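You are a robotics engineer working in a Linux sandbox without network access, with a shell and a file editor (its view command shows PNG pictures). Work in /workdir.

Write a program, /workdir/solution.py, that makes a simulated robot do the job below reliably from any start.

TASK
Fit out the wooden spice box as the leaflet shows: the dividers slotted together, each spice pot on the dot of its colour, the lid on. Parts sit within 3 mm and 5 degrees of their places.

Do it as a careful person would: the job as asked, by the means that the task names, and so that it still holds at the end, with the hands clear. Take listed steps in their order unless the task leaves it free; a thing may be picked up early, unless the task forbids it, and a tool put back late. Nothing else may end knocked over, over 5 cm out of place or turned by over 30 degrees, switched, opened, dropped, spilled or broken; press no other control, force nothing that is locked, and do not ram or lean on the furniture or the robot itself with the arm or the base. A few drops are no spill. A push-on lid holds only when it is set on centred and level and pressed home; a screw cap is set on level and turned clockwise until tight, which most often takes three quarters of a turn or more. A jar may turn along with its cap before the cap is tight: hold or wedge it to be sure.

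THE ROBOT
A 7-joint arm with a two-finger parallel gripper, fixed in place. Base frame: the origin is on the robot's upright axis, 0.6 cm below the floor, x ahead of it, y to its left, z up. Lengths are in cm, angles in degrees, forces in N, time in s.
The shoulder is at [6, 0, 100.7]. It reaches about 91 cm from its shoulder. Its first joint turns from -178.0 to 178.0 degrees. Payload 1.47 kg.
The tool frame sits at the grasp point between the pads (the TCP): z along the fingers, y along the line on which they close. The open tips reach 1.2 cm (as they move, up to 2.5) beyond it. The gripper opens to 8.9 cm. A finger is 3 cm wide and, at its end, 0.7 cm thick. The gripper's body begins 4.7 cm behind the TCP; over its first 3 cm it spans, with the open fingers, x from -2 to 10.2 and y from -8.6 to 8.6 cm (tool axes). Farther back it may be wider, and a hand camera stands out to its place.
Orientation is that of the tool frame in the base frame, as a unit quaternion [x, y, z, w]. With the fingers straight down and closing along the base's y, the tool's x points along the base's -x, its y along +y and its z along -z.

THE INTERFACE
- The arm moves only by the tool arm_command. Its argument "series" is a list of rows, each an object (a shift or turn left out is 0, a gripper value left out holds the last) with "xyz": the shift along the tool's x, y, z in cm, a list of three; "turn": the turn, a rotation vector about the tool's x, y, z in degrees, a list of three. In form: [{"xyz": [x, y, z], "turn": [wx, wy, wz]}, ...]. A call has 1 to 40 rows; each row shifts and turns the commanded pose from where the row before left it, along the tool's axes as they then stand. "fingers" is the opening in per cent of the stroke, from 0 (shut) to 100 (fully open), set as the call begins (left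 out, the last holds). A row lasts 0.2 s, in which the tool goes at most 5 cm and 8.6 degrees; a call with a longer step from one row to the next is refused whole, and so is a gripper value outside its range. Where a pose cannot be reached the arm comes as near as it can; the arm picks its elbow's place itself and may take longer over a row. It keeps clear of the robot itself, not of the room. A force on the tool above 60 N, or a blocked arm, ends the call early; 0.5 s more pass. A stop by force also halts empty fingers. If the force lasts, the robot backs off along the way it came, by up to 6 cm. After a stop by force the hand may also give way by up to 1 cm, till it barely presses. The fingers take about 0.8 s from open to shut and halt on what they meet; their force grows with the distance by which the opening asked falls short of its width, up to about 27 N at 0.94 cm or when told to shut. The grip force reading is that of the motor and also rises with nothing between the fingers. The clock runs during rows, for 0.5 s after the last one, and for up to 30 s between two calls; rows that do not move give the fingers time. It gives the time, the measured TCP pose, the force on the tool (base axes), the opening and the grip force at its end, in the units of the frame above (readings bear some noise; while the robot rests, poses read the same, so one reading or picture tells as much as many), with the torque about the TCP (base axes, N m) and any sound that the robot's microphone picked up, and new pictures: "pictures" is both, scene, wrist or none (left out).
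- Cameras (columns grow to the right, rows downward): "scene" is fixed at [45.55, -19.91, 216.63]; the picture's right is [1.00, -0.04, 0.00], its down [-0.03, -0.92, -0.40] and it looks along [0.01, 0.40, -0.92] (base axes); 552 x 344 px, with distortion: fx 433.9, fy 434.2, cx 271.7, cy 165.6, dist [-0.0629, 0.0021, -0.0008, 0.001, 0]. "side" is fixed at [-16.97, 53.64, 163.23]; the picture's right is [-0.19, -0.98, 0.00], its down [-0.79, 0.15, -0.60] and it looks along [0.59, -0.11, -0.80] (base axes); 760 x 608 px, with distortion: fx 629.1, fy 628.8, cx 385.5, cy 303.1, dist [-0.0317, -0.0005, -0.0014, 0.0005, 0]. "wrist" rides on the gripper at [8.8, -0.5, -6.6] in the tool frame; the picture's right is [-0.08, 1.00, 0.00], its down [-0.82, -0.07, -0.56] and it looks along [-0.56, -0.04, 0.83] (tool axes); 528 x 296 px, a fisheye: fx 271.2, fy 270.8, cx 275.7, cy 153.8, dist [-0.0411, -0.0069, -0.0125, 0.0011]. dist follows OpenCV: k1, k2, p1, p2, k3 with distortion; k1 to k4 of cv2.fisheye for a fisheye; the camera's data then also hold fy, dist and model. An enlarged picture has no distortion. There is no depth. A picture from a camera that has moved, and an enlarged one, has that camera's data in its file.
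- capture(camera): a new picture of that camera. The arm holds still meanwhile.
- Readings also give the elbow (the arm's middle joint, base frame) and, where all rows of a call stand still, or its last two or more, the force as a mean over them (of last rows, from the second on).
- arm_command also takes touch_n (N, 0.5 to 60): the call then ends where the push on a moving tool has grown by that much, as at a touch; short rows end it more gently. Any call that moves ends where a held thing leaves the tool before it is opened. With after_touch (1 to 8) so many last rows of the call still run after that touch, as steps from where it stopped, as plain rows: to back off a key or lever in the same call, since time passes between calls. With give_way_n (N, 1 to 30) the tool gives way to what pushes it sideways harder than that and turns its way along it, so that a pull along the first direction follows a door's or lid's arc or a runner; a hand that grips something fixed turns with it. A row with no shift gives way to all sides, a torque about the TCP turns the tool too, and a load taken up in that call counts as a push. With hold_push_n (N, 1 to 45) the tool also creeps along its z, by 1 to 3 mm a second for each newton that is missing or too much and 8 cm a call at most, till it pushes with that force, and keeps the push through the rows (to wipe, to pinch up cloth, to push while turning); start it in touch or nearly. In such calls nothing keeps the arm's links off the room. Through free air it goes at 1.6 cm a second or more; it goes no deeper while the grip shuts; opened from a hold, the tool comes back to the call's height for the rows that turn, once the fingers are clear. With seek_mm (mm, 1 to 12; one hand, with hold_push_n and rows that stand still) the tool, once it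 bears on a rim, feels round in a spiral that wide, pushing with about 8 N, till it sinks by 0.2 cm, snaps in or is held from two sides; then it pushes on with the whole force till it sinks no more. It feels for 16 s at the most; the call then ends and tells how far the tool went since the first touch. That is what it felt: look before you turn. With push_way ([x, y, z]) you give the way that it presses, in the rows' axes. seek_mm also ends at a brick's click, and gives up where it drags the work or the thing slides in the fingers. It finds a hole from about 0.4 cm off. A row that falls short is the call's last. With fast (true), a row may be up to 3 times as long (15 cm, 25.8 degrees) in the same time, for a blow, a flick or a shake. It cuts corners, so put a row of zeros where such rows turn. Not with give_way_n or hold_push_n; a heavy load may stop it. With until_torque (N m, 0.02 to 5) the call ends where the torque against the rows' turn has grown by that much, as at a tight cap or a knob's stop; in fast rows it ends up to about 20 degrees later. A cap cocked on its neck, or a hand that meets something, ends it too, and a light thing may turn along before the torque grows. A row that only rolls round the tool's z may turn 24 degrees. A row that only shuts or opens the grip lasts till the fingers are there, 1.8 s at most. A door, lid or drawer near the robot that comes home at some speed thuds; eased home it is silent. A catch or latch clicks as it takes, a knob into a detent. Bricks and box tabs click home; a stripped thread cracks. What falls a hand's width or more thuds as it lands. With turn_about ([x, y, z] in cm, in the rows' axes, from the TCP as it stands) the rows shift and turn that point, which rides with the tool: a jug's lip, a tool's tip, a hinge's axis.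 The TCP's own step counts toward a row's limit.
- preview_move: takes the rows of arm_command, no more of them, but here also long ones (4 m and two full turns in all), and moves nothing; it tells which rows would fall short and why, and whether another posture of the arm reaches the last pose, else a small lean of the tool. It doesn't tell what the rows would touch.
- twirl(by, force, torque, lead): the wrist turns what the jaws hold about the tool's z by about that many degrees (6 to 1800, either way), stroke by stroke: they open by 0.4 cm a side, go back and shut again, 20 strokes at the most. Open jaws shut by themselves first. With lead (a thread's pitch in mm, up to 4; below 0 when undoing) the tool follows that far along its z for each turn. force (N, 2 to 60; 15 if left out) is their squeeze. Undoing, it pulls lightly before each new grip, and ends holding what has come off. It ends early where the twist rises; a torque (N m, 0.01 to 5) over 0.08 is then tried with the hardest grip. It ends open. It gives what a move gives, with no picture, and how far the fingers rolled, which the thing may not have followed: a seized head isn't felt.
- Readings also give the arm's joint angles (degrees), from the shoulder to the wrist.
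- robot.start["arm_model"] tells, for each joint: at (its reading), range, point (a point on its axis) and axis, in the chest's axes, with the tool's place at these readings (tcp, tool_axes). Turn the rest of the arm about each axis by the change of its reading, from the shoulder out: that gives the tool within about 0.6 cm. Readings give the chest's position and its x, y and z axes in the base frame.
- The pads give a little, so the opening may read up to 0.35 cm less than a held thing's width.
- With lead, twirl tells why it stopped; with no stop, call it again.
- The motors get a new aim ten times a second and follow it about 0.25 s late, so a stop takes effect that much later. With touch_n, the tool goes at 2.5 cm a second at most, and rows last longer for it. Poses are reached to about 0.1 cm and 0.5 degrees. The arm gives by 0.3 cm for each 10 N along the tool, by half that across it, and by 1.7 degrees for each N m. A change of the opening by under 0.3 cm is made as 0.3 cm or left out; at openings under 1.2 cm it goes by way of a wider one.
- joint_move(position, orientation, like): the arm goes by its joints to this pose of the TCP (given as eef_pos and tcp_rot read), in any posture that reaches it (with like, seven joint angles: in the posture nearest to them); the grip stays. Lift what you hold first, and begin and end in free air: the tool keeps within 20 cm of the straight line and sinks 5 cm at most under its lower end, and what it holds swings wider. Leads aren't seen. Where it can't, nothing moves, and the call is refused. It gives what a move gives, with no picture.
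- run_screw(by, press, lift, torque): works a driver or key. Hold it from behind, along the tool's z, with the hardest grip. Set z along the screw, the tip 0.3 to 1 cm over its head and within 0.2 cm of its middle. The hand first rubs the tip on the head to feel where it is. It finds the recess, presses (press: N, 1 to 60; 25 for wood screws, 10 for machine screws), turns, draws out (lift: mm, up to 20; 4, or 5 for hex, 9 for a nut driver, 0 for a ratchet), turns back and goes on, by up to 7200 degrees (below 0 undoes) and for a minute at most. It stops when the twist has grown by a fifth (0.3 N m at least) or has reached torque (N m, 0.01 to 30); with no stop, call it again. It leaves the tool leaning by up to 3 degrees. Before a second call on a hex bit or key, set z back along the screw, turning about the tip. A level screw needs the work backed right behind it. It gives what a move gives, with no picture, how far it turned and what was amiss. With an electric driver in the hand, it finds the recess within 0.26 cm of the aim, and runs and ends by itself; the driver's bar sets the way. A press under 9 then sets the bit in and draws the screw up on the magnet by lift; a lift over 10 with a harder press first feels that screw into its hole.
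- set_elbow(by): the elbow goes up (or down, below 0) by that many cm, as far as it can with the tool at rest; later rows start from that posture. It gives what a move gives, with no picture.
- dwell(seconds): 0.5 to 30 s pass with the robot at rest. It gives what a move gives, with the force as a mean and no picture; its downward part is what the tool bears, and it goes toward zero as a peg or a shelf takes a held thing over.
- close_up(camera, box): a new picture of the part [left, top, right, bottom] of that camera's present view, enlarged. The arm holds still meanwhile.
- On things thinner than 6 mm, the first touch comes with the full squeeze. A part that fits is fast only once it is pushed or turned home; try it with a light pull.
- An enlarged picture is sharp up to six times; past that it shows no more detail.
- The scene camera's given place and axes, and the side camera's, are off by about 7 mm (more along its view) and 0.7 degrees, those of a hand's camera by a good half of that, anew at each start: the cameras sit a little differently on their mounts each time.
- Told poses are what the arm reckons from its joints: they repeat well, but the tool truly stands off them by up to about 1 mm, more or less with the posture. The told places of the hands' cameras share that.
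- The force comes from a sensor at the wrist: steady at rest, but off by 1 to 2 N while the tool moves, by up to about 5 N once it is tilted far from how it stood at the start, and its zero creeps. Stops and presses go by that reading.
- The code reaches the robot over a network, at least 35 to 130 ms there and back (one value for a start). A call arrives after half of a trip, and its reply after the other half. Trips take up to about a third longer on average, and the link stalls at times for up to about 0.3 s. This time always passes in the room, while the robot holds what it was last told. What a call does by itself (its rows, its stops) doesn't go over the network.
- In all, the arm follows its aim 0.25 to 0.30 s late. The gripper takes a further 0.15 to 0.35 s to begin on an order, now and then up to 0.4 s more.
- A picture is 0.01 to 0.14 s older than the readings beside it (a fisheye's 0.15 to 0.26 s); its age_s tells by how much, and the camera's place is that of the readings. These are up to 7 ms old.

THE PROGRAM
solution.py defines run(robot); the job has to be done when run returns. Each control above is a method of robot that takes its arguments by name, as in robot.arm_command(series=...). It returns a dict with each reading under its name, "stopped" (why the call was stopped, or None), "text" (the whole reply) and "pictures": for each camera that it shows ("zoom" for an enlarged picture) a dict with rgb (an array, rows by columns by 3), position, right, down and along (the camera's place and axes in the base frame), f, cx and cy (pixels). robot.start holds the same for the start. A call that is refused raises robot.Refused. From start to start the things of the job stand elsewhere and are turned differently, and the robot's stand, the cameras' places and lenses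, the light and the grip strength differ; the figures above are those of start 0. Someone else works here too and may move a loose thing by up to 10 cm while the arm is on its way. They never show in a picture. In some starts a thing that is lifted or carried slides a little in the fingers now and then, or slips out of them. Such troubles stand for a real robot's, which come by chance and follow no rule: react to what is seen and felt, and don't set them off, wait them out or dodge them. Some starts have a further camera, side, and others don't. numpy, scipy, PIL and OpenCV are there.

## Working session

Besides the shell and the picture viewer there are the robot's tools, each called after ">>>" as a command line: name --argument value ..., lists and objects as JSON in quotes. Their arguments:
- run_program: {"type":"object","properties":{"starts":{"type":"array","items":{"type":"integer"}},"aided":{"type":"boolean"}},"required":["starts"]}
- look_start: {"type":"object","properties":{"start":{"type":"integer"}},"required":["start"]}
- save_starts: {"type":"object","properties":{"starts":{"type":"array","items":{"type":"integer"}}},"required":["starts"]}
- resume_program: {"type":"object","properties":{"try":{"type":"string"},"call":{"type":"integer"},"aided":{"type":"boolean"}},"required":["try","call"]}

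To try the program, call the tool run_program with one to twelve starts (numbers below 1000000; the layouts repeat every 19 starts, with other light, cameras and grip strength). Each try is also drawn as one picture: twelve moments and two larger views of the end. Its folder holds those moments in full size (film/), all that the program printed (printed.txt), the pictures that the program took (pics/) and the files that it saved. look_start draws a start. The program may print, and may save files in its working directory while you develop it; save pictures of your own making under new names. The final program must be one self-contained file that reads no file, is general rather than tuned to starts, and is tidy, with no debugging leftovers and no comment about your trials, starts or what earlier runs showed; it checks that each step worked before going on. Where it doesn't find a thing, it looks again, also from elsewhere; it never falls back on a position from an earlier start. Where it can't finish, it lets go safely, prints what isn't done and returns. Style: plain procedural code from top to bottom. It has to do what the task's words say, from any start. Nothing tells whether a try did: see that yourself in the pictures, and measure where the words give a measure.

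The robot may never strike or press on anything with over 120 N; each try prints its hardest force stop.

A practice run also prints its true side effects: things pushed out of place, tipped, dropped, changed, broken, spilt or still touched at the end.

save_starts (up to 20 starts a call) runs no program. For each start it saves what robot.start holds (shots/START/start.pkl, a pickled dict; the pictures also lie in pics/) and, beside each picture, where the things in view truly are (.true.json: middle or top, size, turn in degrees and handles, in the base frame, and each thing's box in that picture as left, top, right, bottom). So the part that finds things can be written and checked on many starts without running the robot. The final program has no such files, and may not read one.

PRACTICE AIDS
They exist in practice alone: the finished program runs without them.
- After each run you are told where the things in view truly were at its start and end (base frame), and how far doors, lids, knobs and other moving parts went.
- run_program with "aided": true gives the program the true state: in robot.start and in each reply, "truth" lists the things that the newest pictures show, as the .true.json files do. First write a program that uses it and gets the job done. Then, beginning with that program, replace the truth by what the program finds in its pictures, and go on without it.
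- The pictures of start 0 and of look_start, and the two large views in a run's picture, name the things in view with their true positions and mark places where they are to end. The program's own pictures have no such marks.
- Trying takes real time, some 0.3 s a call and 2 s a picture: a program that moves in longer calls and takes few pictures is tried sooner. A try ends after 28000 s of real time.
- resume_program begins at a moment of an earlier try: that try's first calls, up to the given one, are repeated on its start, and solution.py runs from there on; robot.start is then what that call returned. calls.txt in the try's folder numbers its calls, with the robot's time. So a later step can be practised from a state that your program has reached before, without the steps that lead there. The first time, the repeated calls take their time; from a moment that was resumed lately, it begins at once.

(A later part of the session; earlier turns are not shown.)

```bash
cd /workdir; cat src/10_base.py src/20_see.py
```

```text
"""Fits out the spice box: pale dividers, dark dividers, nine pots, lid.

Lengths are in cm and angles in degrees. A pose is a 4 x 4 matrix in the base frame.
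The box's frame lies in the middle of its floor, with y pointing away from the label.
The frame of a divider, a pot or the lid lies in the middle of its top.
"""
from itertools import product
from types import SimpleNamespace

import cv2
import numpy as np
from numpy.linalg import inv, norm
from scipy.ndimage import gaussian_filter1d, maximum_filter
from scipy.optimize import least_squares, linear_sum_assignment
from scipy.spatial.transform import Rotation

# The kit. Heights in the box count from its floor.
FLOOR, PITCH, DOT_RADIUS = 0.8, 6.7, 1.7
WALL_IN, WALL_OUT, WALL_TOP = 9.75, 10.5, 3.2
BOX_HALF, LEDGE_TOP = 11.35, 1.2
DIVIDER_HALF, DIVIDER_THICK, DIVIDER_HIGH, REST_FLOOR = 9.65, 0.6, 3.0, 0.6
POT_RADIUS, POT_MOUTH, POT_HIGH, TRAY_FLOOR = 2.45, 2.33, 4.4, 0.4
LID_WINDOW, LID_HIGH, LID_TOP, KNOB_RADIUS, KNOB_HIGH = 9.37, 3.7, 5.1, 1.4, 2.8

# The dots in the leaflet's order, from the back row to the front, with their rough colours.
SPICES = {
    "yellow": (190, 150, 40), "red": (160, 50, 55), "green": (85, 135, 65),
    "black": (45, 48, 50), "white": (205, 210, 205), "brown": (110, 85, 68),
    "pink": (180, 140, 155), "orange": (200, 105, 55), "purple": (90, 60, 120),
}
COLOURS = {
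    "floor": (95, 135, 145), "wood": (95, 62, 55), "brass": (198, 165, 62),
    "pale": (219, 200, 154), "dark": (63, 65, 69),
}
COOLER = (-1, 0.75, 0.5)  # the change of colour from wood to the blue floor or to a green ground

EDGE, PAINT, METAL = 0, 12, 13  # the layers of a picture's evidence; edges take twelve, one for each direction
WB, WS, WM = 0.4, 0.2, 0.4
LOOKOUTS = [(x, y, 3) for y in (-8, 12) for x in (28, -28, 0)]  # where parts are sought, in the box's frame
MOST_SEARCHES = 40  # for fallen parts, before the job is given up

UP = np.array([0.0, 0.0, 1.0])
SHUT, OPEN = 0.0, 8.9
HOVER = 4.5  # how far over a grip the hand is lined up
FINGER_OUTLINE = ((0, 0), (0, 0.35), (0, 0.7), (1.5, 0.85), (3, 1.0), (4.2, 1.8), (6, 3.3))  # from the tip; from the pad
LEAST_TURN, LEAST_SHIFT = 1.3, 0.3  # the arm rounds smaller rows off


# ---------------------------------------------------------------- geometry

def pose(xyz=(0, 0, 0), turn=(0, 0, 0)):
    matrix = np.eye(4)
    matrix[:3, :3] = cv2.Rodrigues(np.radians(np.array(turn, float)))[0]
    matrix[:3, 3] = xyz
    return matrix


def level(xyz, yaw=0.0):
    return pose(xyz, (0, 0, yaw))


def hand(xyz, yaw, lean=0.0):
    """Fingers down, the camera on the side that yaw points to; lean swings the tips that way."""
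    return level(xyz, yaw) @ pose(turn=(0, -lean, 0)) @ pose(turn=(180, 0, 0))


def raised(matrix, height):
    return pose(UP * height) @ matrix


def place(matrix):
    return matrix[:3, 3].copy()


def turn_of(matrix):
    return Rotation.from_matrix(matrix[:3, :3]).as_rotvec(degrees=True)


def bearing(vector):
    return np.degrees(np.arctan2(vector[1], vector[0]))


def yaw_of(matrix):
    return bearing(matrix[:3, 0])


def tilt_of(matrix):
    return np.degrees(np.arccos(np.clip(matrix[2, 2], -1, 1)))


def wrap(angle, period=360.0):
    return (angle + period / 2) % period - period / 2


def moved(matrix, points):
    return np.asarray(points, float) @ matrix[:3, :3].T + matrix[:3, 3]


def ring(count):
    angles = np.arange(count) * 2 * np.pi / count
    return np.c_[np.cos(angles), np.sin(angles), np.zeros(count)]


def block(xs, ys, zs):
    return np.array([(x, y, z) for x in xs for y in ys for z in zs], float)


def drum(radius, low, high):
    return np.vstack([ring(16) * radius + UP * low, ring(16) * radius + UP * high])


def four_sides():
    return [level((0, 0, 0), yaw) for yaw in (0, 90, 180, 270)]


def dot_of(colour):
    row, column = divmod(list(SPICES).index(colour), 3)
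    return np.array([column - 1, 1 - row, 0]) * PITCH


def parts_in_order():
    """The parts as the leaflet lists them.

    seat: the part's pose in the box; turns: the ways round that it may go in; high: its height;
    solids: convex pieces that enclose it; width and opening: the fingers' gap on it and before they take it;
    entry: how far above its seat it is carried and lined up, and play: how closely;
    engaged: the height above its seat below which nothing is left in its way;
    shake: the steps in which its pose is sought after a fall, and plain: the score at which it counts as seen.
    Filled in later are stood and pictures: the room that it took up and the scene before it was taken;
    laid: its pose when it was last put aside; sits: its pose in the box as measured.
    """
    divider = dict(kind="divider", turns=(0, 180), high=DIVIDER_HIGH, width=DIVIDER_THICK, opening=2.2,
                   entry=4.8, play=0.06, engaged=2.0, shake=(3, 1, 1, 30, 8, 8), plain=13,
                   solids=[block((-DIVIDER_HALF, DIVIDER_HALF), (-0.5, 0.5), (0.1, -DIVIDER_HIGH))])
    pot = dict(kind="pot", turns=(45, 135, 225, 315), high=POT_HIGH, width=2 * POT_RADIUS, opening=6.0,
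               entry=5.6, play=0.09, engaged=1.4, shake=(1, 1, 1, 25, 25, 0), plain=8.5,
               solids=[drum(POT_RADIUS + 0.25, -POT_HIGH, 0.1)])
    bar = block((LID_WINDOW - 0.3, BOX_HALF + 0.3), (-BOX_HALF, BOX_HALF), (0, -LID_HIGH))
    lid = dict(kind="lid", turns=(0, 90, 180, 270), high=LID_HIGH, width=2 * KNOB_RADIUS, opening=4.5,
               entry=4.4, play=0.1, engaged=1.0, shake=(1, 1, 1, 6, 6, 6), plain=12,
               solids=[moved(side, bar) for side in four_sides()] + [drum(KNOB_RADIUS + 0.2, 0, KNOB_HIGH)])
    parts = [dict(divider, name=f"{side} {colour} divider", colour=colour,
                  seat=level((0, 0, DIVIDER_HIGH), yaw) @ pose((0, PITCH / 2, 0)))
             for side, colour, yaw in (("back", "pale", 0), ("front", "pale", 180),
                                       ("left", "dark", 90), ("right", "dark", 270))]
    parts += [dict(pot, name=f"{colour} pot", colour=colour, seat=pose(dot_of(colour) + UP * POT_HIGH))
              for colour in SPICES]
    parts += [dict(lid, name="lid", colour="brass", seat=pose(UP * LID_TOP))]
    return [SimpleNamespace(**part, stood=[], pictures=[], laid=None, sits=None) for part in parts]


# ---------------------------------------------------------------- the arm

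def note(job, reply, aim=None):
    """Keeps a reply's readings and the commanded pose; tells whether the call ran to its end."""
    job.tool = job.aim = pose(reply["eef_pos"], Rotation.from_quat(reply["tcp_rot"]).as_rotvec(degrees=True))
    job.readings = reply
    done = not reply["stopped"] and "out of reach" not in reply["text"]
    if done and aim is not None:
        lag = inv(aim) @ job.tool
        job.aim = aim @ pose(0.35 * place(lag), 0.35 * turn_of(lag))
    return done


def tip_reach(width):
    """How far the finger tips stand beyond the TCP; the fingers swing on links."""
    return np.sqrt(5.5 ** 2 - (width / 2 - 0.9) ** 2) - 3.0


def outward(job, xyz):
    return bearing(xyz - job.shoulder)


def in_reach(job, goal, spare=1.2):
    points = np.array(job.model["point"])
    stretch = norm(points[3] - points[1]) + norm(points[5] - points[3])
    wrist = np.array(job.model["tool_axes"]) @ (points[5] - job.model["tcp"])
    shoulder = moved(inv(goal), job.shoulder)
    needed = np.hypot(norm(shoulder[:2]) - norm(wrist[:2]), shoulder[2] - wrist[2])
    return 17 < needed < stretch - spare


def posture(job, goal):
    """Joint angles for a pose with the elbow up and the wrist unflipped."""
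    model = job.model
    heading = outward(job, place(goal))
    angles = np.array([heading, 20, 0, 100, 0, 55, wrap(heading - yaw_of(goal))])
    for _ in range(60):
        chain, axes, points = job.chest, [], []
        for axis, point, change in zip(np.array(model["axis"]), np.array(model["point"]), angles - model["at"]):
            axes.append(chain[:3, :3] @ axis)
            points.append(moved(chain, point))
            chain = chain @ pose(point, axis * change) @ pose(-point)
        tcp = moved(chain, model["tcp"])
        twist = goal[:3, :3] @ model["tool_axes"] @ chain[:3, :3].T
        miss = np.r_[place(goal) - tcp, 20 * np.radians(turn_of(twist))]
        slope = np.hstack([np.cross(axes, tcp - points), 20 * np.array(axes)]).T
        step = np.linalg.solve(slope.T @ slope + np.diag([4, 4, 60, 4, 12, 4, 4]), slope.T @ miss)
        angles = angles + np.clip(np.degrees(step), -10, 10)
    return np.clip(angles, *np.array(model["range"]).T)


def follow(job, path, **options):
    """Sends a list of poses as rows."""
    steps = [inv(before) @ after for before, after in zip([job.aim] + path, path)]
    rows = [{"xyz": place(step).tolist(), "turn": turn_of(step).tolist()} for step in steps]
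    return all(note(job, job.robot.arm_command(series=rows[first:first + 40], **options), path[first:first + 40][-1])
               for first in range(0, len(rows), 40))


def line(job, start, goal, stride):
    """Poses along a straight line; the hand turns the way round that its last joint allows."""
    swing = wrap(yaw_of(goal) - yaw_of(start))
    heading = [outward(job, place(end)) for end in (start, goal)]
    roll = wrap(yaw_of(start) - heading[0]) + swing - wrap(heading[1] - heading[0])
    swing += wrap(roll) - roll
    rest = turn_of(inv(start) @ level((0, 0, 0), -swing) @ goal)
    shift = place(goal) - place(start)
    count = int(max(norm(shift) / stride, (abs(swing) + norm(rest)) / 7)) + 1
    turning = min(count, int(max(abs(swing), norm(rest)) / LEAST_TURN))
    path = []
    for index in range(1, count + 1):
        part = min(1, index / turning) if turning else 0
        path.append(level((0, 0, 0), swing * part) @ start @ pose(turn=rest * part))
        path[-1][:3, 3] = place(start) + shift * index / count
    return path


def glide(job, goal, stride=3.5):
    """Moves straight through free air and ends with a row that is long enough to be exact."""
    near = level(place(goal) + UP * LEAST_SHIFT, LEAST_TURN) @ pose(-place(goal)) @ goal
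    return follow(job, line(job, job.aim, raised(goal, LEAST_SHIFT), stride) + [near, goal, goal, goal])


def shift_by(job, shift, stride=2.0, **options):
    """Moves without turning."""
    count = max(1, int(norm(shift) / stride))
    return follow(job, [pose(np.array(shift) * (index + 1) / count) @ job.aim for index in range(count)], **options)


def rise_to(job, height):
    if height > job.tool[2, 3] + LEAST_SHIFT:
        shift_by(job, UP * (height - job.tool[2, 3]), 1.5)


def feel_down(job, height, force, stride=LEAST_SHIFT):
    """Lowers the TCP to a height; tells whether it got there without touching anything."""
    return shift_by(job, UP * (height - job.tool[2, 3]), stride, touch_n=force)


def travel(job, goal):
    """Takes the empty hand over the top of the work to a pose in free air."""
    clear = job.table + 15
    rise_to(job, clear)
    above = raised(goal, max(0, clear - goal[2, 3]))
    like = posture(job, above)
    strayed = np.abs(posture(job, job.tool) - job.readings["joint angles"]).max() > 35
    if strayed or not glide(job, above, 4.5):
        rise_to(job, clear + 8)
        high = raised(goal, max(0, clear + 8 - goal[2, 3]))
        try:
            note(job, job.robot.joint_move(position=place(high).tolist(), like=like.tolist(),
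                                           orientation=Rotation.from_matrix(high[:3, :3]).as_quat().tolist()))
        except job.robot.Refused:
            return False
        return glide(job, goal)
    return goal[2, 3] >= clear or glide(job, goal)


def set_fingers(job, width):
    """Opens or shuts the fingers and gives the width at which they stop."""
    follow(job, [job.aim] * 3, fingers=float(np.clip(100 * width / OPEN, 0, 100)))
    return job.readings["width"]


def least_lean(job, poses_for, leans=range(0, 66, 3)):
    """The first lean of the hand at which all of the poses for it are in reach."""
    for spare in (1.2, 0.4):
        for lean in leans:
            if all(in_reach(job, goal, spare) for goal in poses_for(lean)):
                return lean
    return None


# ---------------------------------------------------------------- pictures

def told_camera(picture):
    left, _, right = np.linalg.svd(np.array([picture["right"], picture["down"], picture["along"]]).T)
    camera = pose(picture["position"])
    camera[:3, :3] = left @ right
    return camera


def close_up(job, camera, box):
    picture = job.robot.close_up(camera=camera, box=[int(side) for side in box])["pictures"]["zoom"]
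    return SimpleNamespace(rgb=np.float32(picture["rgb"]), camera=told_camera(picture), f=picture["f"],
                           middle=np.array([picture["cx"], picture["cy"]]), fingers=[])


def look(job, spread=32.0):
    """An undistorted picture from the hand camera, spread degrees to either side."""
    lens = job.robot.start["pictures"]["wrist"]
    height, width = lens["rgb"].shape[:2]
    side = lens["f"] * np.radians(spread)
    middle = lens["cy"] + lens["f"] * np.radians(29 - tilt_of(job.mount))
    view = close_up(job, "wrist", [max(0, lens["cx"] - side), max(0, 2 * middle - height),
                                   min(width, lens["cx"] + side), min(height, 2 * middle)])
    job.tool = view.tool = view.camera @ inv(job.mount)
    view.camera = view.camera @ job.camera_error
    gap = job.readings["width"] / 2
    tip = tip_reach(2 * gap)
    for sign in (-1, 1):
        finger = block((-1.7, 1.7), (sign * (gap - 0.05), sign * (gap + 1.3)), (tip + 0.2, tip - 5))
        knuckle = block((-2.0, 2.0), (sign * gap, sign * (gap + 4.5)), (tip - 4, tip - 7))
        view.fingers += [moved(view.tool, finger), moved(view.tool, knuckle)]
    view.fingers.append(moved(view.tool, block((-2, 2.7), (-8.6, 8.6), (-3.7, -6))))
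    return view


def viewpoint(job, target, yaw, lean, distance):
    """The hand's pose that puts a point in the middle of its picture, clear of the fingers."""
    goal = hand((0, 0, 0), yaw, lean)
    ahead = place(job.mount @ job.camera_error) + distance * pose(turn=(0, -24, 0))[:3, 2]
    goal[:3, 3] = target - goal[:3, :3] @ ahead
    return goal


def look_at(job, target, distance=32.0, turn=0.0, lean=15, spread=32.0):
    """Looks at a point from above; None where the arm cannot get there."""
    yaw = outward(job, target) + turn
    lean = least_lean(job, lambda lean: [viewpoint(job, target, yaw, lean, distance)],
                      [*range(lean, 66, 3), *range(lean, -20, -3)])
    if lean is None or not travel(job, viewpoint(job, target, yaw, lean, distance)):
        return None
    return look(job, spread)


def pixels(view, points):
    local = (points - view.camera[:3, 3]) @ view.camera[:3, :3]
    return view.f * local[..., :2] / np.maximum(local[..., 2:], 0.3) + view.middle


def colours_at(view, points):
    spots = np.float32(pixels(view, points))
    found = cv2.remap(view.rgb, spots.reshape(len(spots), -1, 2), None, cv2.INTER_LINEAR,
                      borderMode=cv2.BORDER_REPLICATE)
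    return found.reshape(points.shape)


def clear_of(view, solids):
    """The pixels that lie clear of the picture's border, of the fingers and of some convex solids."""
    clear = np.zeros(view.rgb.shape[:2], np.uint8)
    clear[4:-4, 4:-4] = 1
    for solid in [*view.fingers, *solids]:
        cv2.fillConvexPoly(clear, cv2.convexHull(np.int32(pixels(view, solid))), 0)
    return clear


def in_sight(view, points, solids=()):
    spots = np.clip(pixels(view, points), 0, np.subtract(view.rgb.shape[1::-1], 1)).astype(int)
    return clear_of(view, solids)[spots[..., 1], spots[..., 0]] > 0


def shade(rgb):
    """Colours on a scale on which the light only adds a constant."""
    return np.log(np.float32(rgb) + 12)


def tinted(rgb):
    """Like shade, but with more weight on hue than on brightness."""
    shades = shade(rgb)
    return shades - 0.75 * shades.mean(axis=-1, keepdims=True)


def grid(half_x, half_y, fineness):
    xs, ys = (np.arange(-round(half * fineness), round(half * fineness) + 1) / fineness for half in (half_x, half_y))
    return np.meshgrid(xs, ys)


def plan(view, frame, half, fineness):
    """The picture laid out on the xy plane of a frame: colours and the points that they belong to."""
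    x, y = grid(half, half, fineness)
    points = moved(frame, np.dstack([x, y, 0 * x]))
    blur = 0.4 * view.f / norm(place(frame) - place(view.camera)) / fineness
    soft = SimpleNamespace(**{**vars(view), "rgb": cv2.GaussianBlur(view.rgb, (0, 0), blur)})
    return colours_at(soft, points), points


def search(view, middle, radius, yaws, pattern, fineness, feature, count=1, method=cv2.TM_CCORR):
    """The best matches (score, pose) of a level pattern within a radius of a point."""
    half = radius + norm(pattern.shape[:2]) / fineness / 2
    image, _ = plan(view, level(middle), half, fineness)
    centre, span = len(image) // 2, round(radius * fineness)
    rows, columns = pattern.shape[0] // 2 + span, pattern.shape[1] // 2 + span
    x, y = grid(radius, radius, fineness)
    matches = []
    for yaw in yaws:
        turned = cv2.warpAffine(image, cv2.getRotationMatrix2D((centre, centre), float(yaw), 1), image.shape[:2],
                                borderMode=cv2.BORDER_REPLICATE)
        part = turned[centre - rows:centre + rows + 1, centre - columns:centre + columns + 1]
        scores = cv2.matchTemplate(np.float32(feature(part)), np.float32(pattern), method)
        scores[np.hypot(x, y) > radius] = -1
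        for _ in range(count):
            best = np.unravel_index(scores.argmax(), scores.shape)
            matches.append((scores[best], level(middle, yaw) @ pose((x[best], y[best], 0))))
            scores[np.hypot((x - x[best]) / 6, y - y[best]) < 2] = -1
    kept = []
    for score, match in sorted(matches, key=lambda entry: -entry[0]):
        if len(kept) < count and all(norm(place(inv(other) @ match) / (6, 1, 1)) > 2 for _, other in kept):
            kept.append((score, match))
    return kept


def edge(points, across, along, change=(0, 0, 0)):
    """Edge points of a model: place, way out of the face, way along the edge, expected change of colour."""
    return np.stack(np.broadcast_arrays(np.array(points, float), across, along, change), axis=1)


def circle_edge(middle, radius, count, change=(0, 0, 0)):
    spokes = ring(count)
    return edge(middle + radius * spokes, spokes, np.cross(UP, spokes) * 0.08, change)


def trace(view, frame, edges, reach):
    """Finds a model's edges within reach of their places: pixels, normals in the picture, contrast."""
    points = moved(frame, edges[:, 0])
    across, along = edges[:, 1] @ frame[:3, :3].T, edges[:, 2] @ frame[:3, :3].T
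    steps = np.linspace(-1.25 * reach, 1.25 * reach, 61)
    samples = points[:, None] + steps[:, None] * across[:, None]
    profile = np.mean([colours_at(view, samples + part * along[:, None]) for part in np.linspace(-1, 1, 7)], axis=0)
    per_step = np.median(norm(pixels(view, samples[:, 31]) - pixels(view, samples[:, 30]), axis=1))
    blur = max(1.2, 0.6 / per_step)
    slope = gaussian_filter1d(profile, blur, axis=1, order=1, mode="nearest") * blur * 2.5
    size = norm(edges[:, 3], axis=1, keepdims=True)
    signed = np.einsum("nsc,nc->ns", slope, edges[:, 3] / np.maximum(size, 1e-9))
    strength = np.where(size > 0, signed, norm(slope, axis=2))
    before, here, after = strength[:, 5:-7], strength[:, 6:-6], strength[:, 7:-5]
    peaks = np.where((here >= before) & (here > after), np.maximum(here, 0), 0)
    pick = np.arange(len(points)), np.argmax(peaks >= 0.5 * peaks.max(axis=1, keepdims=True), axis=1)
    bend = np.maximum(2 * here[pick] - before[pick] - after[pick], 1e-6)
    offset = steps[6 + pick[1]] + np.clip((after[pick] - before[pick]) / bend, -1, 1) / 2 * (steps[1] - steps[0])
    tangent = pixels(view, points + along) - pixels(view, points - along)
    normal = tangent[:, ::-1] * (1, -1) / np.maximum(norm(tangent, axis=1, keepdims=True), 1e-9)
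    return pixels(view, points + offset[:, None] * across), normal, peaks[pick]


def fit(views, guess, model, freedom, reaches=(0.6, 0.3, 0.15)):
    """Fits a model's edges to some pictures.

    model(view, frame) gives the edges in sight. freedom tells how far the guess may be off along and about
    each of its axes. Gives the pose and, for each picture, the share of the edges that lie where it puts them.
    """
    freedom = np.array(freedom, float)
    free = np.flatnonzero(freedom)

    def posed(values):
        change = np.zeros(6)
        change[free] = values * freedom[free]
        return guess @ pose(change[:3], change[3:])

    def misses(values):
        frame = posed(values)
        return np.concatenate([np.sum((pixels(views[index], moved(frame, points)) - spots) * normals, axis=1)
                               for index, points, spots, normals, _ in traces])

    values, shares = np.zeros(len(free)), np.zeros(len(views))
    for reach in reaches:
        models = [model(view, posed(values)) for view in views]
        traces = [(index, edges[:, 0], *trace(views[index], posed(values), edges, reach))
                  for index, edges in enumerate(models) if len(edges) >= 10]
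        if not traces:
            return guess, np.zeros(len(views))
        owner = np.concatenate([[index] * len(points) for index, points, *_ in traces])
        clear = np.concatenate([contrast > 2.5 for *_, contrast in traces])
        per_cm = np.array([view.f / norm(place(posed(values)) - place(view.camera)) for view in views])[owner]
        for widen in (4, 2, 1, 1, 1):
            weights = 1.5 * clear / np.hypot(1, misses(values) / np.maximum(0.5, 0.2 * reach * per_cm) / widen)
            values = least_squares(lambda values: np.r_[weights * misses(values), values], values, method="lm").x
    hits = clear & (np.abs(misses(values)) < np.maximum(1.0, 0.06 * per_cm))
    for index in set(owner):
        shares[index] = hits[owner == index].mean()
    return posed(values), shares
```

```bash
cd /workdir; cat src/30_box.py src/40_parts.py
```

```text
# ---------------------------------------------------------------- the box

def solids_of(part, frame):
    return [moved(frame, solid) for solid in part.solids]


def dot_edges(view, box, solids=()):
    edges = np.vstack([circle_edge(dot_of(colour), DOT_RADIUS, 32, np.subtract(COLOURS["floor"], rgb))
                       for colour, rgb in SPICES.items()])
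    wall = block((WALL_IN - 0.2, WALL_OUT), (-WALL_OUT, WALL_OUT), (0, WALL_TOP))
    walls = [moved(box @ side, wall) for side in four_sides()]
    return edges[in_sight(view, moved(box, edges[:, 0]), [*solids, *walls])]


def wall_edges(view, box, solids):
    """The outline of the wooden walls against the floor and against the surroundings."""
    edges = []
    for side in four_sides():
        eye = moved(inv(box @ side), place(view.camera))
        inner = (WALL_IN, 0 if eye[0] < WALL_IN else WALL_TOP)
        outer = max([(WALL_OUT, WALL_TOP), (BOX_HALF, LEDGE_TOP), (BOX_HALF, -FLOOR)],
                    key=lambda corner: (corner[0] - eye[0]) / (eye[2] - corner[1]))
        cells = np.add.outer((-PITCH, 0, PITCH), np.linspace(-1.8, 1.8, 5)).ravel()
        for (x, z), ys, sign in ((inner, cells, -1), (outer, np.linspace(-9.5, 9.5, 20), 1)):
            edges.append(edge(moved(side, block([x], ys, [z])), sign * side[:3, 0], 0.3 * side[:3, 1], COOLER))
    edges = np.vstack(edges)
    return edges[in_sight(view, moved(box, edges[:, 0]), solids)]


def box_pattern(fitted):
    """The box from above, with some parts in it."""
    x, y = grid(WALL_OUT, WALL_OUT, 2)
    pattern = np.where((np.maximum(abs(x), abs(y)) < WALL_IN)[..., None], COLOURS["floor"], COLOURS["wood"])
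    for colour, rgb in SPICES.items():
        pattern[np.hypot(x - dot_of(colour)[0], y - dot_of(colour)[1]) < DOT_RADIUS] = rgb
    for part in fitted:
        local = moved(inv(part.seat), np.dstack([x, y, 0 * x]))
        distance = abs(local[..., 1]) if part.kind == "divider" else norm(local[..., :2], axis=-1)
        pattern[distance < part.width / 2] = {**SPICES, **COLOURS}[part.colour]
    return tinted(cv2.GaussianBlur(np.float32(pattern), (0, 0), 0.8))


def spot_empty_box(view):
    """Looks for the nine dots anywhere in a picture, at any height at which a table may be."""
    eye, along = place(view.camera), view.camera[:3, 2]
    matches = []
    for height in (66, 72, 78, 84):
        distance = (eye[2] - height) / max(-along[2], 0.5)
        matches += search(view, np.r_[(eye + along * distance)[:2], height], min(75, 0.6 * distance),
                          range(0, 360, 10), box_pattern([]), 2, tinted, method=cv2.TM_CCOEFF_NORMED)
    score, box = max(matches, key=lambda entry: entry[0])
    box, (share,) = fit([view], box, dot_edges, (9, 9, 15, 0, 0, 15), (1.2, 0.9, 0.6, 0.5))
    return box if score > 0.4 and share > 0.6 else None


def find_box(job):
    """Finds the box with the fixed cameras or the hand's, moving the arm aside in between."""
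    start = job.robot.start["pictures"]
    heading = outward(job, place(job.tool))
    high = max(job.tool[2, 3], job.shoulder[2] + 14)
    rise_to(job, high)
    for swing in (0, 45, -45, -90, 90):
        goal = hand(moved(level(job.shoulder, heading + swing), (36, 0, high - job.shoulder[2])), heading + swing, 40)
        try:
            note(job, job.robot.joint_move(position=place(goal).tolist(), like=posture(job, goal).tolist(),
                                           orientation=Rotation.from_matrix(goal[:3, :3]).as_quat().tolist()))
        except job.robot.Refused:
            continue
        set_fingers(job, OPEN)
        for camera in sorted(start):
            height, width = start[camera]["rgb"].shape[:2]
            box = spot_empty_box(look(job, 45) if camera == "wrist" else close_up(job, camera, (0, 0, width, height)))
            if box is not None:
                job.box, job.table = box, box[2, 3] - FLOOR
                if calibrate(job):
                    return True
                rise_to(job, high)
    return False


def calibrate(job):
    """Works out the box's pose and how the hand camera truly sits, from the dots seen from several sides."""
    sightings = []
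    for distance, turn, lean in ((36, 0, 15), (28, -80, 0), (30, -60, 30), (21, 0, 0), (30, 60, 30), (28, 80, 0)):
        view = look_at(job, place(job.box), distance, turn, lean)
        if view is None:
            continue
        box, (share,) = fit([view], job.box, dot_edges, (3, 3, 3, 2, 2, 5), (1.2, 0.6, 0.3, 0.2))
        if share < 0.8:
            box, sightings = spot_empty_box(view), []
            if box is None:
                return False
            box, (share,) = fit([view], box, dot_edges, (3, 3, 3, 2, 2, 5))
        job.box, job.table = level(place(box), yaw_of(box)), box[2, 3] - FLOOR
        sightings.append((view, box))
    if len(sightings) < 4:
        return False
    dots = np.array([dot_of(colour) for colour in SPICES])

    def misses(values):
        error, box = pose(values[:3], values[3:6]), job.box @ level(values[6:9], values[9])
        return np.concatenate([values[:6] / 2] + [
            (pixels(view, moved(view.camera @ inv(view.camera @ error) @ box, dots))
             - pixels(view, moved(seen, dots))).ravel() for view, seen in sightings])

    result = least_squares(misses, np.zeros(10), loss="soft_l1")
    if result.fun.std() > 1.5:
        return False
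    job.camera_error = job.camera_error @ pose(result.x[:3], result.x[3:6])
    job.box = job.box @ level(result.x[6:9], result.x[9])
    job.table = job.box[2, 3] - FLOOR
    learn_colours(job, sightings)
    print("cal", result.x, result.fun.std(), place(job.box), yaw_of(job.box))  # DEV
    return True


def learn_colours(job, sightings):
    """Takes the spices' colours from the dots, and the other colours as this light and camera tint them."""
    seen = {colour: np.median([colours_at(view, moved(box, dot_of(colour) + ring(12))) for view, box in sightings],
                              axis=(0, 1)) for colour in SPICES}
    cast = np.sum(list(seen.values()), axis=0) / np.sum(list(SPICES.values()), axis=0)
    job.colours = {**seen, **{colour: cast * rgb for colour, rgb in COLOURS.items()}}


# ---------------------------------------------------------------- seeing the parts

def unlike(job, rgb, colour):
    """How far colours in a picture are from a named colour as this camera shows it."""
    return norm(tinted(rgb) - tinted(job.colours[colour]), axis=-1)


def divider_edges(part, eye):
    """The long edges of a divider's top, and the outline of its ends."""
    xs = np.linspace(-9.0, 9.0, 46)
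    xs = xs[abs(abs(xs) - PITCH / 2) > 0.7]
    inward = np.negative(COOLER if part.colour == "pale" else (0, 1, 0.5))
    edges = []
    for sign in (-1, 1):
        edges.append(edge(block(xs, [sign * DIVIDER_THICK / 2], [0]), (0, sign, 0), (0.2, 0, 0)))
        x, z = max([(DIVIDER_HALF - 0.4, 0), (DIVIDER_HALF, -0.4), (DIVIDER_HALF, 0.4 - DIVIDER_HIGH)],
                   key=lambda corner: (corner[0] - sign * eye[0]) / (eye[2] - corner[1]))
        edges.append(edge(block([sign * x], np.linspace(-0.18, 0.18, 7), [z]), (-sign, 0, 0), (0, 0.05, 0), inward))
    return edges


def part_edges(view, part, frame, hidden=()):
    """The edges of a part's top that are in sight."""
    eye = moved(inv(frame), place(view.camera))
    if part.kind == "pot":
        edges = [circle_edge((0, 0, 0), POT_MOUTH, 72, (1, 1, 1))]
    elif part.kind == "lid":
        edges = [edge(moved(side, block([x], np.linspace(-8.5, 8.5, 24), [0])), sign * side[:3, 0], 0.35 * side[:3, 1])
                 for side in four_sides() for x, sign in ((LID_WINDOW, -1), (BOX_HALF, 1))]
        knob = circle_edge(UP * (KNOB_HIGH - 0.5), KNOB_RADIUS, 48) * np.c_[[1, -1, 1, 1]]
        edges.append(knob[knob[:, 1] @ eye > 0])
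    else:
        edges = divider_edges(part, eye)
    edges = np.vstack(edges)
    return edges[in_sight(view, moved(frame, edges[:, 0]), hidden)]


def box_edges(job, view, box, hidden=()):
    """The edges of the box and of the pots in it that are in sight."""
    solids = [*hidden, *(solid for part in job.fitted for solid in solids_of(part, box @ part.seat))]
    edges = [dot_edges(view, box, solids), wall_edges(view, box, solids)]
    for part in job.fitted:
        if part.kind == "pot":
            rim = circle_edge(place(part.sits), POT_MOUTH, 24, (1, 1, 1))
            edges.append(rim[in_sight(view, moved(box, rim[:, 0]), hidden)])
    return np.vstack(edges)


def track_box(job, view, hidden=()):
    """Brings the box's pose up to date from a picture; False if it is not where it was."""
    box, (share,) = fit([view], job.box, lambda view, box: box_edges(job, view, box, hidden), (0.2, 0.2, 0, 0, 0, 0.5))
    print("  box", share, place(inv(job.box) @ box), wrap(yaw_of(box) - yaw_of(job.box)))  # DEV
    if share > 0.45:
        job.box = box
    return share > 0.45


def find_box_again(job):
    """Looks for the box round the place where it was."""
    print("EVENT refind")  # DEV
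    for turn in (0, 70, -70):
        view = look_at(job, place(job.box), 38, turn, 22)
        if view is None:
            continue
        (_, top), = search(view, moved(job.box, UP * 2.5), 14, yaw_of(job.box) + np.arange(-44, 45, 2),
                           box_pattern(job.fitted), 2, tinted, method=cv2.TM_CCOEFF_NORMED)
        box, (share,) = fit([view], raised(top, -2.5), lambda view, box: box_edges(job, view, box),
                            (1, 1, 0, 0, 0, 4), (0.9, 0.6, 0.3, 0.2))
        if share > 0.5:
            job.box = box
            return True
    return False


def watch_box(job, part):
    """Takes a picture of the whole box, following it if it has been moved; False if it can't be found."""
    for attempt in range(3):
        view = look_at(job, place(job.box), 36, lean=20)
        if view and track_box(job, view, solids_of(part, job.box @ part.seat)):
            job.overview = view
            return True
        if not find_box_again(job):
            break
    return False


def measure(views, part, guess, freedom, least=0.45):
    """The exact pose of a part near a guess, or None if the pictures show less than a share of its edges there."""
    best, best_score = None, least
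    nudges = np.diag(freedom)[np.array(freedom) > (0.2, 0.2, 0.2, 2, 2, 2)]
    for nudge in [np.zeros(6), *nudges, *-nudges, *2 * nudges, *-2 * nudges]:
        frame, shares = fit(views, guess @ pose(nudge[:3], nudge[3:]), lambda view, frame: part_edges(view, part, frame),
                            freedom, (0.35, 0.2, 0.12))
        score = shares.min() - 0.02 * (norm(place(frame) - place(guess)) / max(*freedom[:3], 0.25)) ** 2
        if score > best_score:
            best, best_score = frame, score + 0.02
        if best_score > 0.8:
            break
    print("  see", part.name, best_score - .02, *(() if best is None else (place(inv(guess) @ best), turn_of(inv(guess) @ best))))  # DEV
    return best


def spot_rings(view, middle, reach, radius):
    """Level rings within reach of a point and as high as it, the clearest first."""
    image, points = plan(view, level(middle), reach + radius + 0.5, 8)
    slopes = np.stack(np.gradient(cv2.GaussianBlur(shade(image), (0, 0), 0.6), axis=(1, 0)), axis=-1)
    votes = 0
    for spoke in ring(32)[:16, :2]:
        across, along = (norm(slopes @ way, axis=-1) for way in (spoke, spoke[::-1] * (1, -1)))
        vote = maximum_filter((across - along) / (across + along + 0.04), 2)
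        for sign in (-8, 8):
            votes += np.roll(vote, np.int32(np.round(sign * radius * spoke)), axis=(1, 0)) / 32
    peaks = (votes == maximum_filter(votes, 25)) & (votes > 0.52) & (norm(points - middle, axis=-1) < reach)
    peaks &= in_sight(view, points)
    return [level(point) for point in points[peaks][np.argsort(-votes[peaks])]]


def hue(rgb):
    """Colours on a scale on which the camera's white balance matters little."""
    return np.log(rgb + 8 + 0.8 * np.mean(rgb, axis=-1, keepdims=True)) @ [[1, -0.3, 0.05], [-1, -0.3, 0.05], [0, 0.6, 0.05]]


def spot_pots(job, view, colour, middle, reach):
    """Upright pots of one colour. The nine colours are shared out among the pots in sight; the others are noted."""
    pots = spot_rings(view, middle, reach, POT_MOUTH + 0.03)
    spice = np.vstack([ring(12) * 0.6, ring(12) * 1.2]) - UP * 0.3
    hues = [hue(np.median(colours_at(view, moved(pot, spice)), axis=0)) for pot in pots]
    gaps = np.reshape([norm(seen - hue(job.colours[name])) for seen in hues for name in SPICES], (-1, len(SPICES)))
    shared = dict(zip(*linear_sum_assignment(np.minimum(gaps, 0.3) ** 2)))
    wanted = list(SPICES).index(colour)
    print("  pots", len(hues), [round(float(gaps[k]), 2) for k in shared.items()])  # DEV
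    picked = [index for index in np.argsort(gaps[:, wanted])
              if shared.get(index, wanted) == wanted and gaps[index, wanted] < 0.2]
    job.pots = [pot for index, pot in enumerate(pots) if index not in picked]
    return [pots[index] for index in picked]


def stripes(job, rgb, colour):
    """How well the spots of a plan, five to the cm, look like the top of a divider that runs along its rows."""
    shades = shade(rgb)
    contrast = np.min([norm(shades - np.roll(shades, step, axis=0), axis=2) for step in (-3, 3)], axis=0)
    return contrast / (contrast + 0.1) / (1 + (unlike(job, rgb, colour) / 0.25) ** 4)


def spot_dividers(job, view, colour, middle, reach):
    """Upright dividers of one colour: narrow stripes of that colour and of the right length."""
    x, _ = grid(DIVIDER_HALF + 3, 0, 5)
    pattern = np.where(abs(x) < DIVIDER_HALF, 1, -1) / np.sum(abs(x) < DIVIDER_HALF)
    matches = search(view, middle, reach, np.arange(0, 180, 1.5), pattern, 5, lambda rgb: stripes(job, rgb, colour), 3)
    print("  dividers", [round(float(score), 2) for score, _ in matches])  # DEV
    return [frame for score, frame in matches if score > 0.55]


def refine_divider(job, views, colour, frame):
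    """Takes a divider's line from the last of some pictures, which is from straight above, and its ends from all."""
    (_, frame), = search(views[-1], place(frame), 1.4, yaw_of(frame) + np.arange(-6, 6.1, 0.5), np.ones((1, 75)), 5,
                         lambda rgb: stripes(job, rgb, colour))
    x, y = grid(24, 0.6, 5)
    points = moved(frame, np.dstack([x, y, 0 * x]))
    votes = sum((stripes(job, colours_at(view, points), colour)[3] - 0.4) * in_sight(view, points[3]) for view in views)
    return frame @ pose((x[3, np.convolve(votes, np.ones(int(10 * DIVIDER_HALF) + 1), "same").argmax()], 0, 0))


def spot_lids(job, view, middle, reach):
    """Brass rings of the knob's size with a square frame round them."""
    def outlines(rgb):
        sizes = norm(np.gradient(shade(rgb), axis=(1, 0)), axis=-1)
        return np.dstack((sizes - sizes[::-1]) / (sizes.sum(axis=0) + 0.05))

    x, y = grid(BOX_HALF + 1, BOX_HALF + 1, 4)
    sides = sum((abs(abs(x) - half) < 0.25) & (abs(y) < half) for half in (LID_WINDOW, BOX_HALF))
    pattern = np.dstack([sides, sides.T]) / sides.sum() / 2
    matches = [search(view, place(knob) - UP * KNOB_HIGH, 0.5, np.arange(0, 90, 1.5), pattern, 4, outlines)[0]
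               for knob in spot_rings(view, middle + UP * KNOB_HIGH, reach, KNOB_RADIUS - 0.07)
               if norm(hue(colours_at(view, moved(knob, ring(8) * 0.6)).mean(axis=0)) - hue(job.colours["brass"])) < 0.2]
    return [frame for score, frame in matches if score > 0.25]


def same_spot(part, frame, other):
    """Whether two poses are too close to be those of two parts."""
    return norm(place(inv(other) @ frame) / ((6, 1, 1) if part.kind == "divider" else 1)) < 1.8


def is_fitted(job, part, frame):
    """Whether a pose is that of a like part which is in its seat already."""
    return tilt_of(frame) < 30 and any(same_spot(part, frame, job.box @ other.seat)
                                       for other in job.fitted if other.kind == part.kind)


def spot(job, view, part, middle, reach=24):
    """Where a picture seems to show a part standing within reach of a point."""
    floor = np.r_[middle[:2], job.table]
    if part.kind == "pot":
        frames = spot_pots(job, view, part.colour, floor + UP * (TRAY_FLOOR + POT_HIGH), reach)
    elif part.kind == "lid":
        frames = spot_lids(job, view, floor + UP * LID_HIGH, reach)
    else:
        frames = spot_dividers(job, view, part.colour, floor + UP * (REST_FLOOR + DIVIDER_HIGH), reach)
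    return [frame for frame in frames if not is_fitted(job, part, frame)]
```

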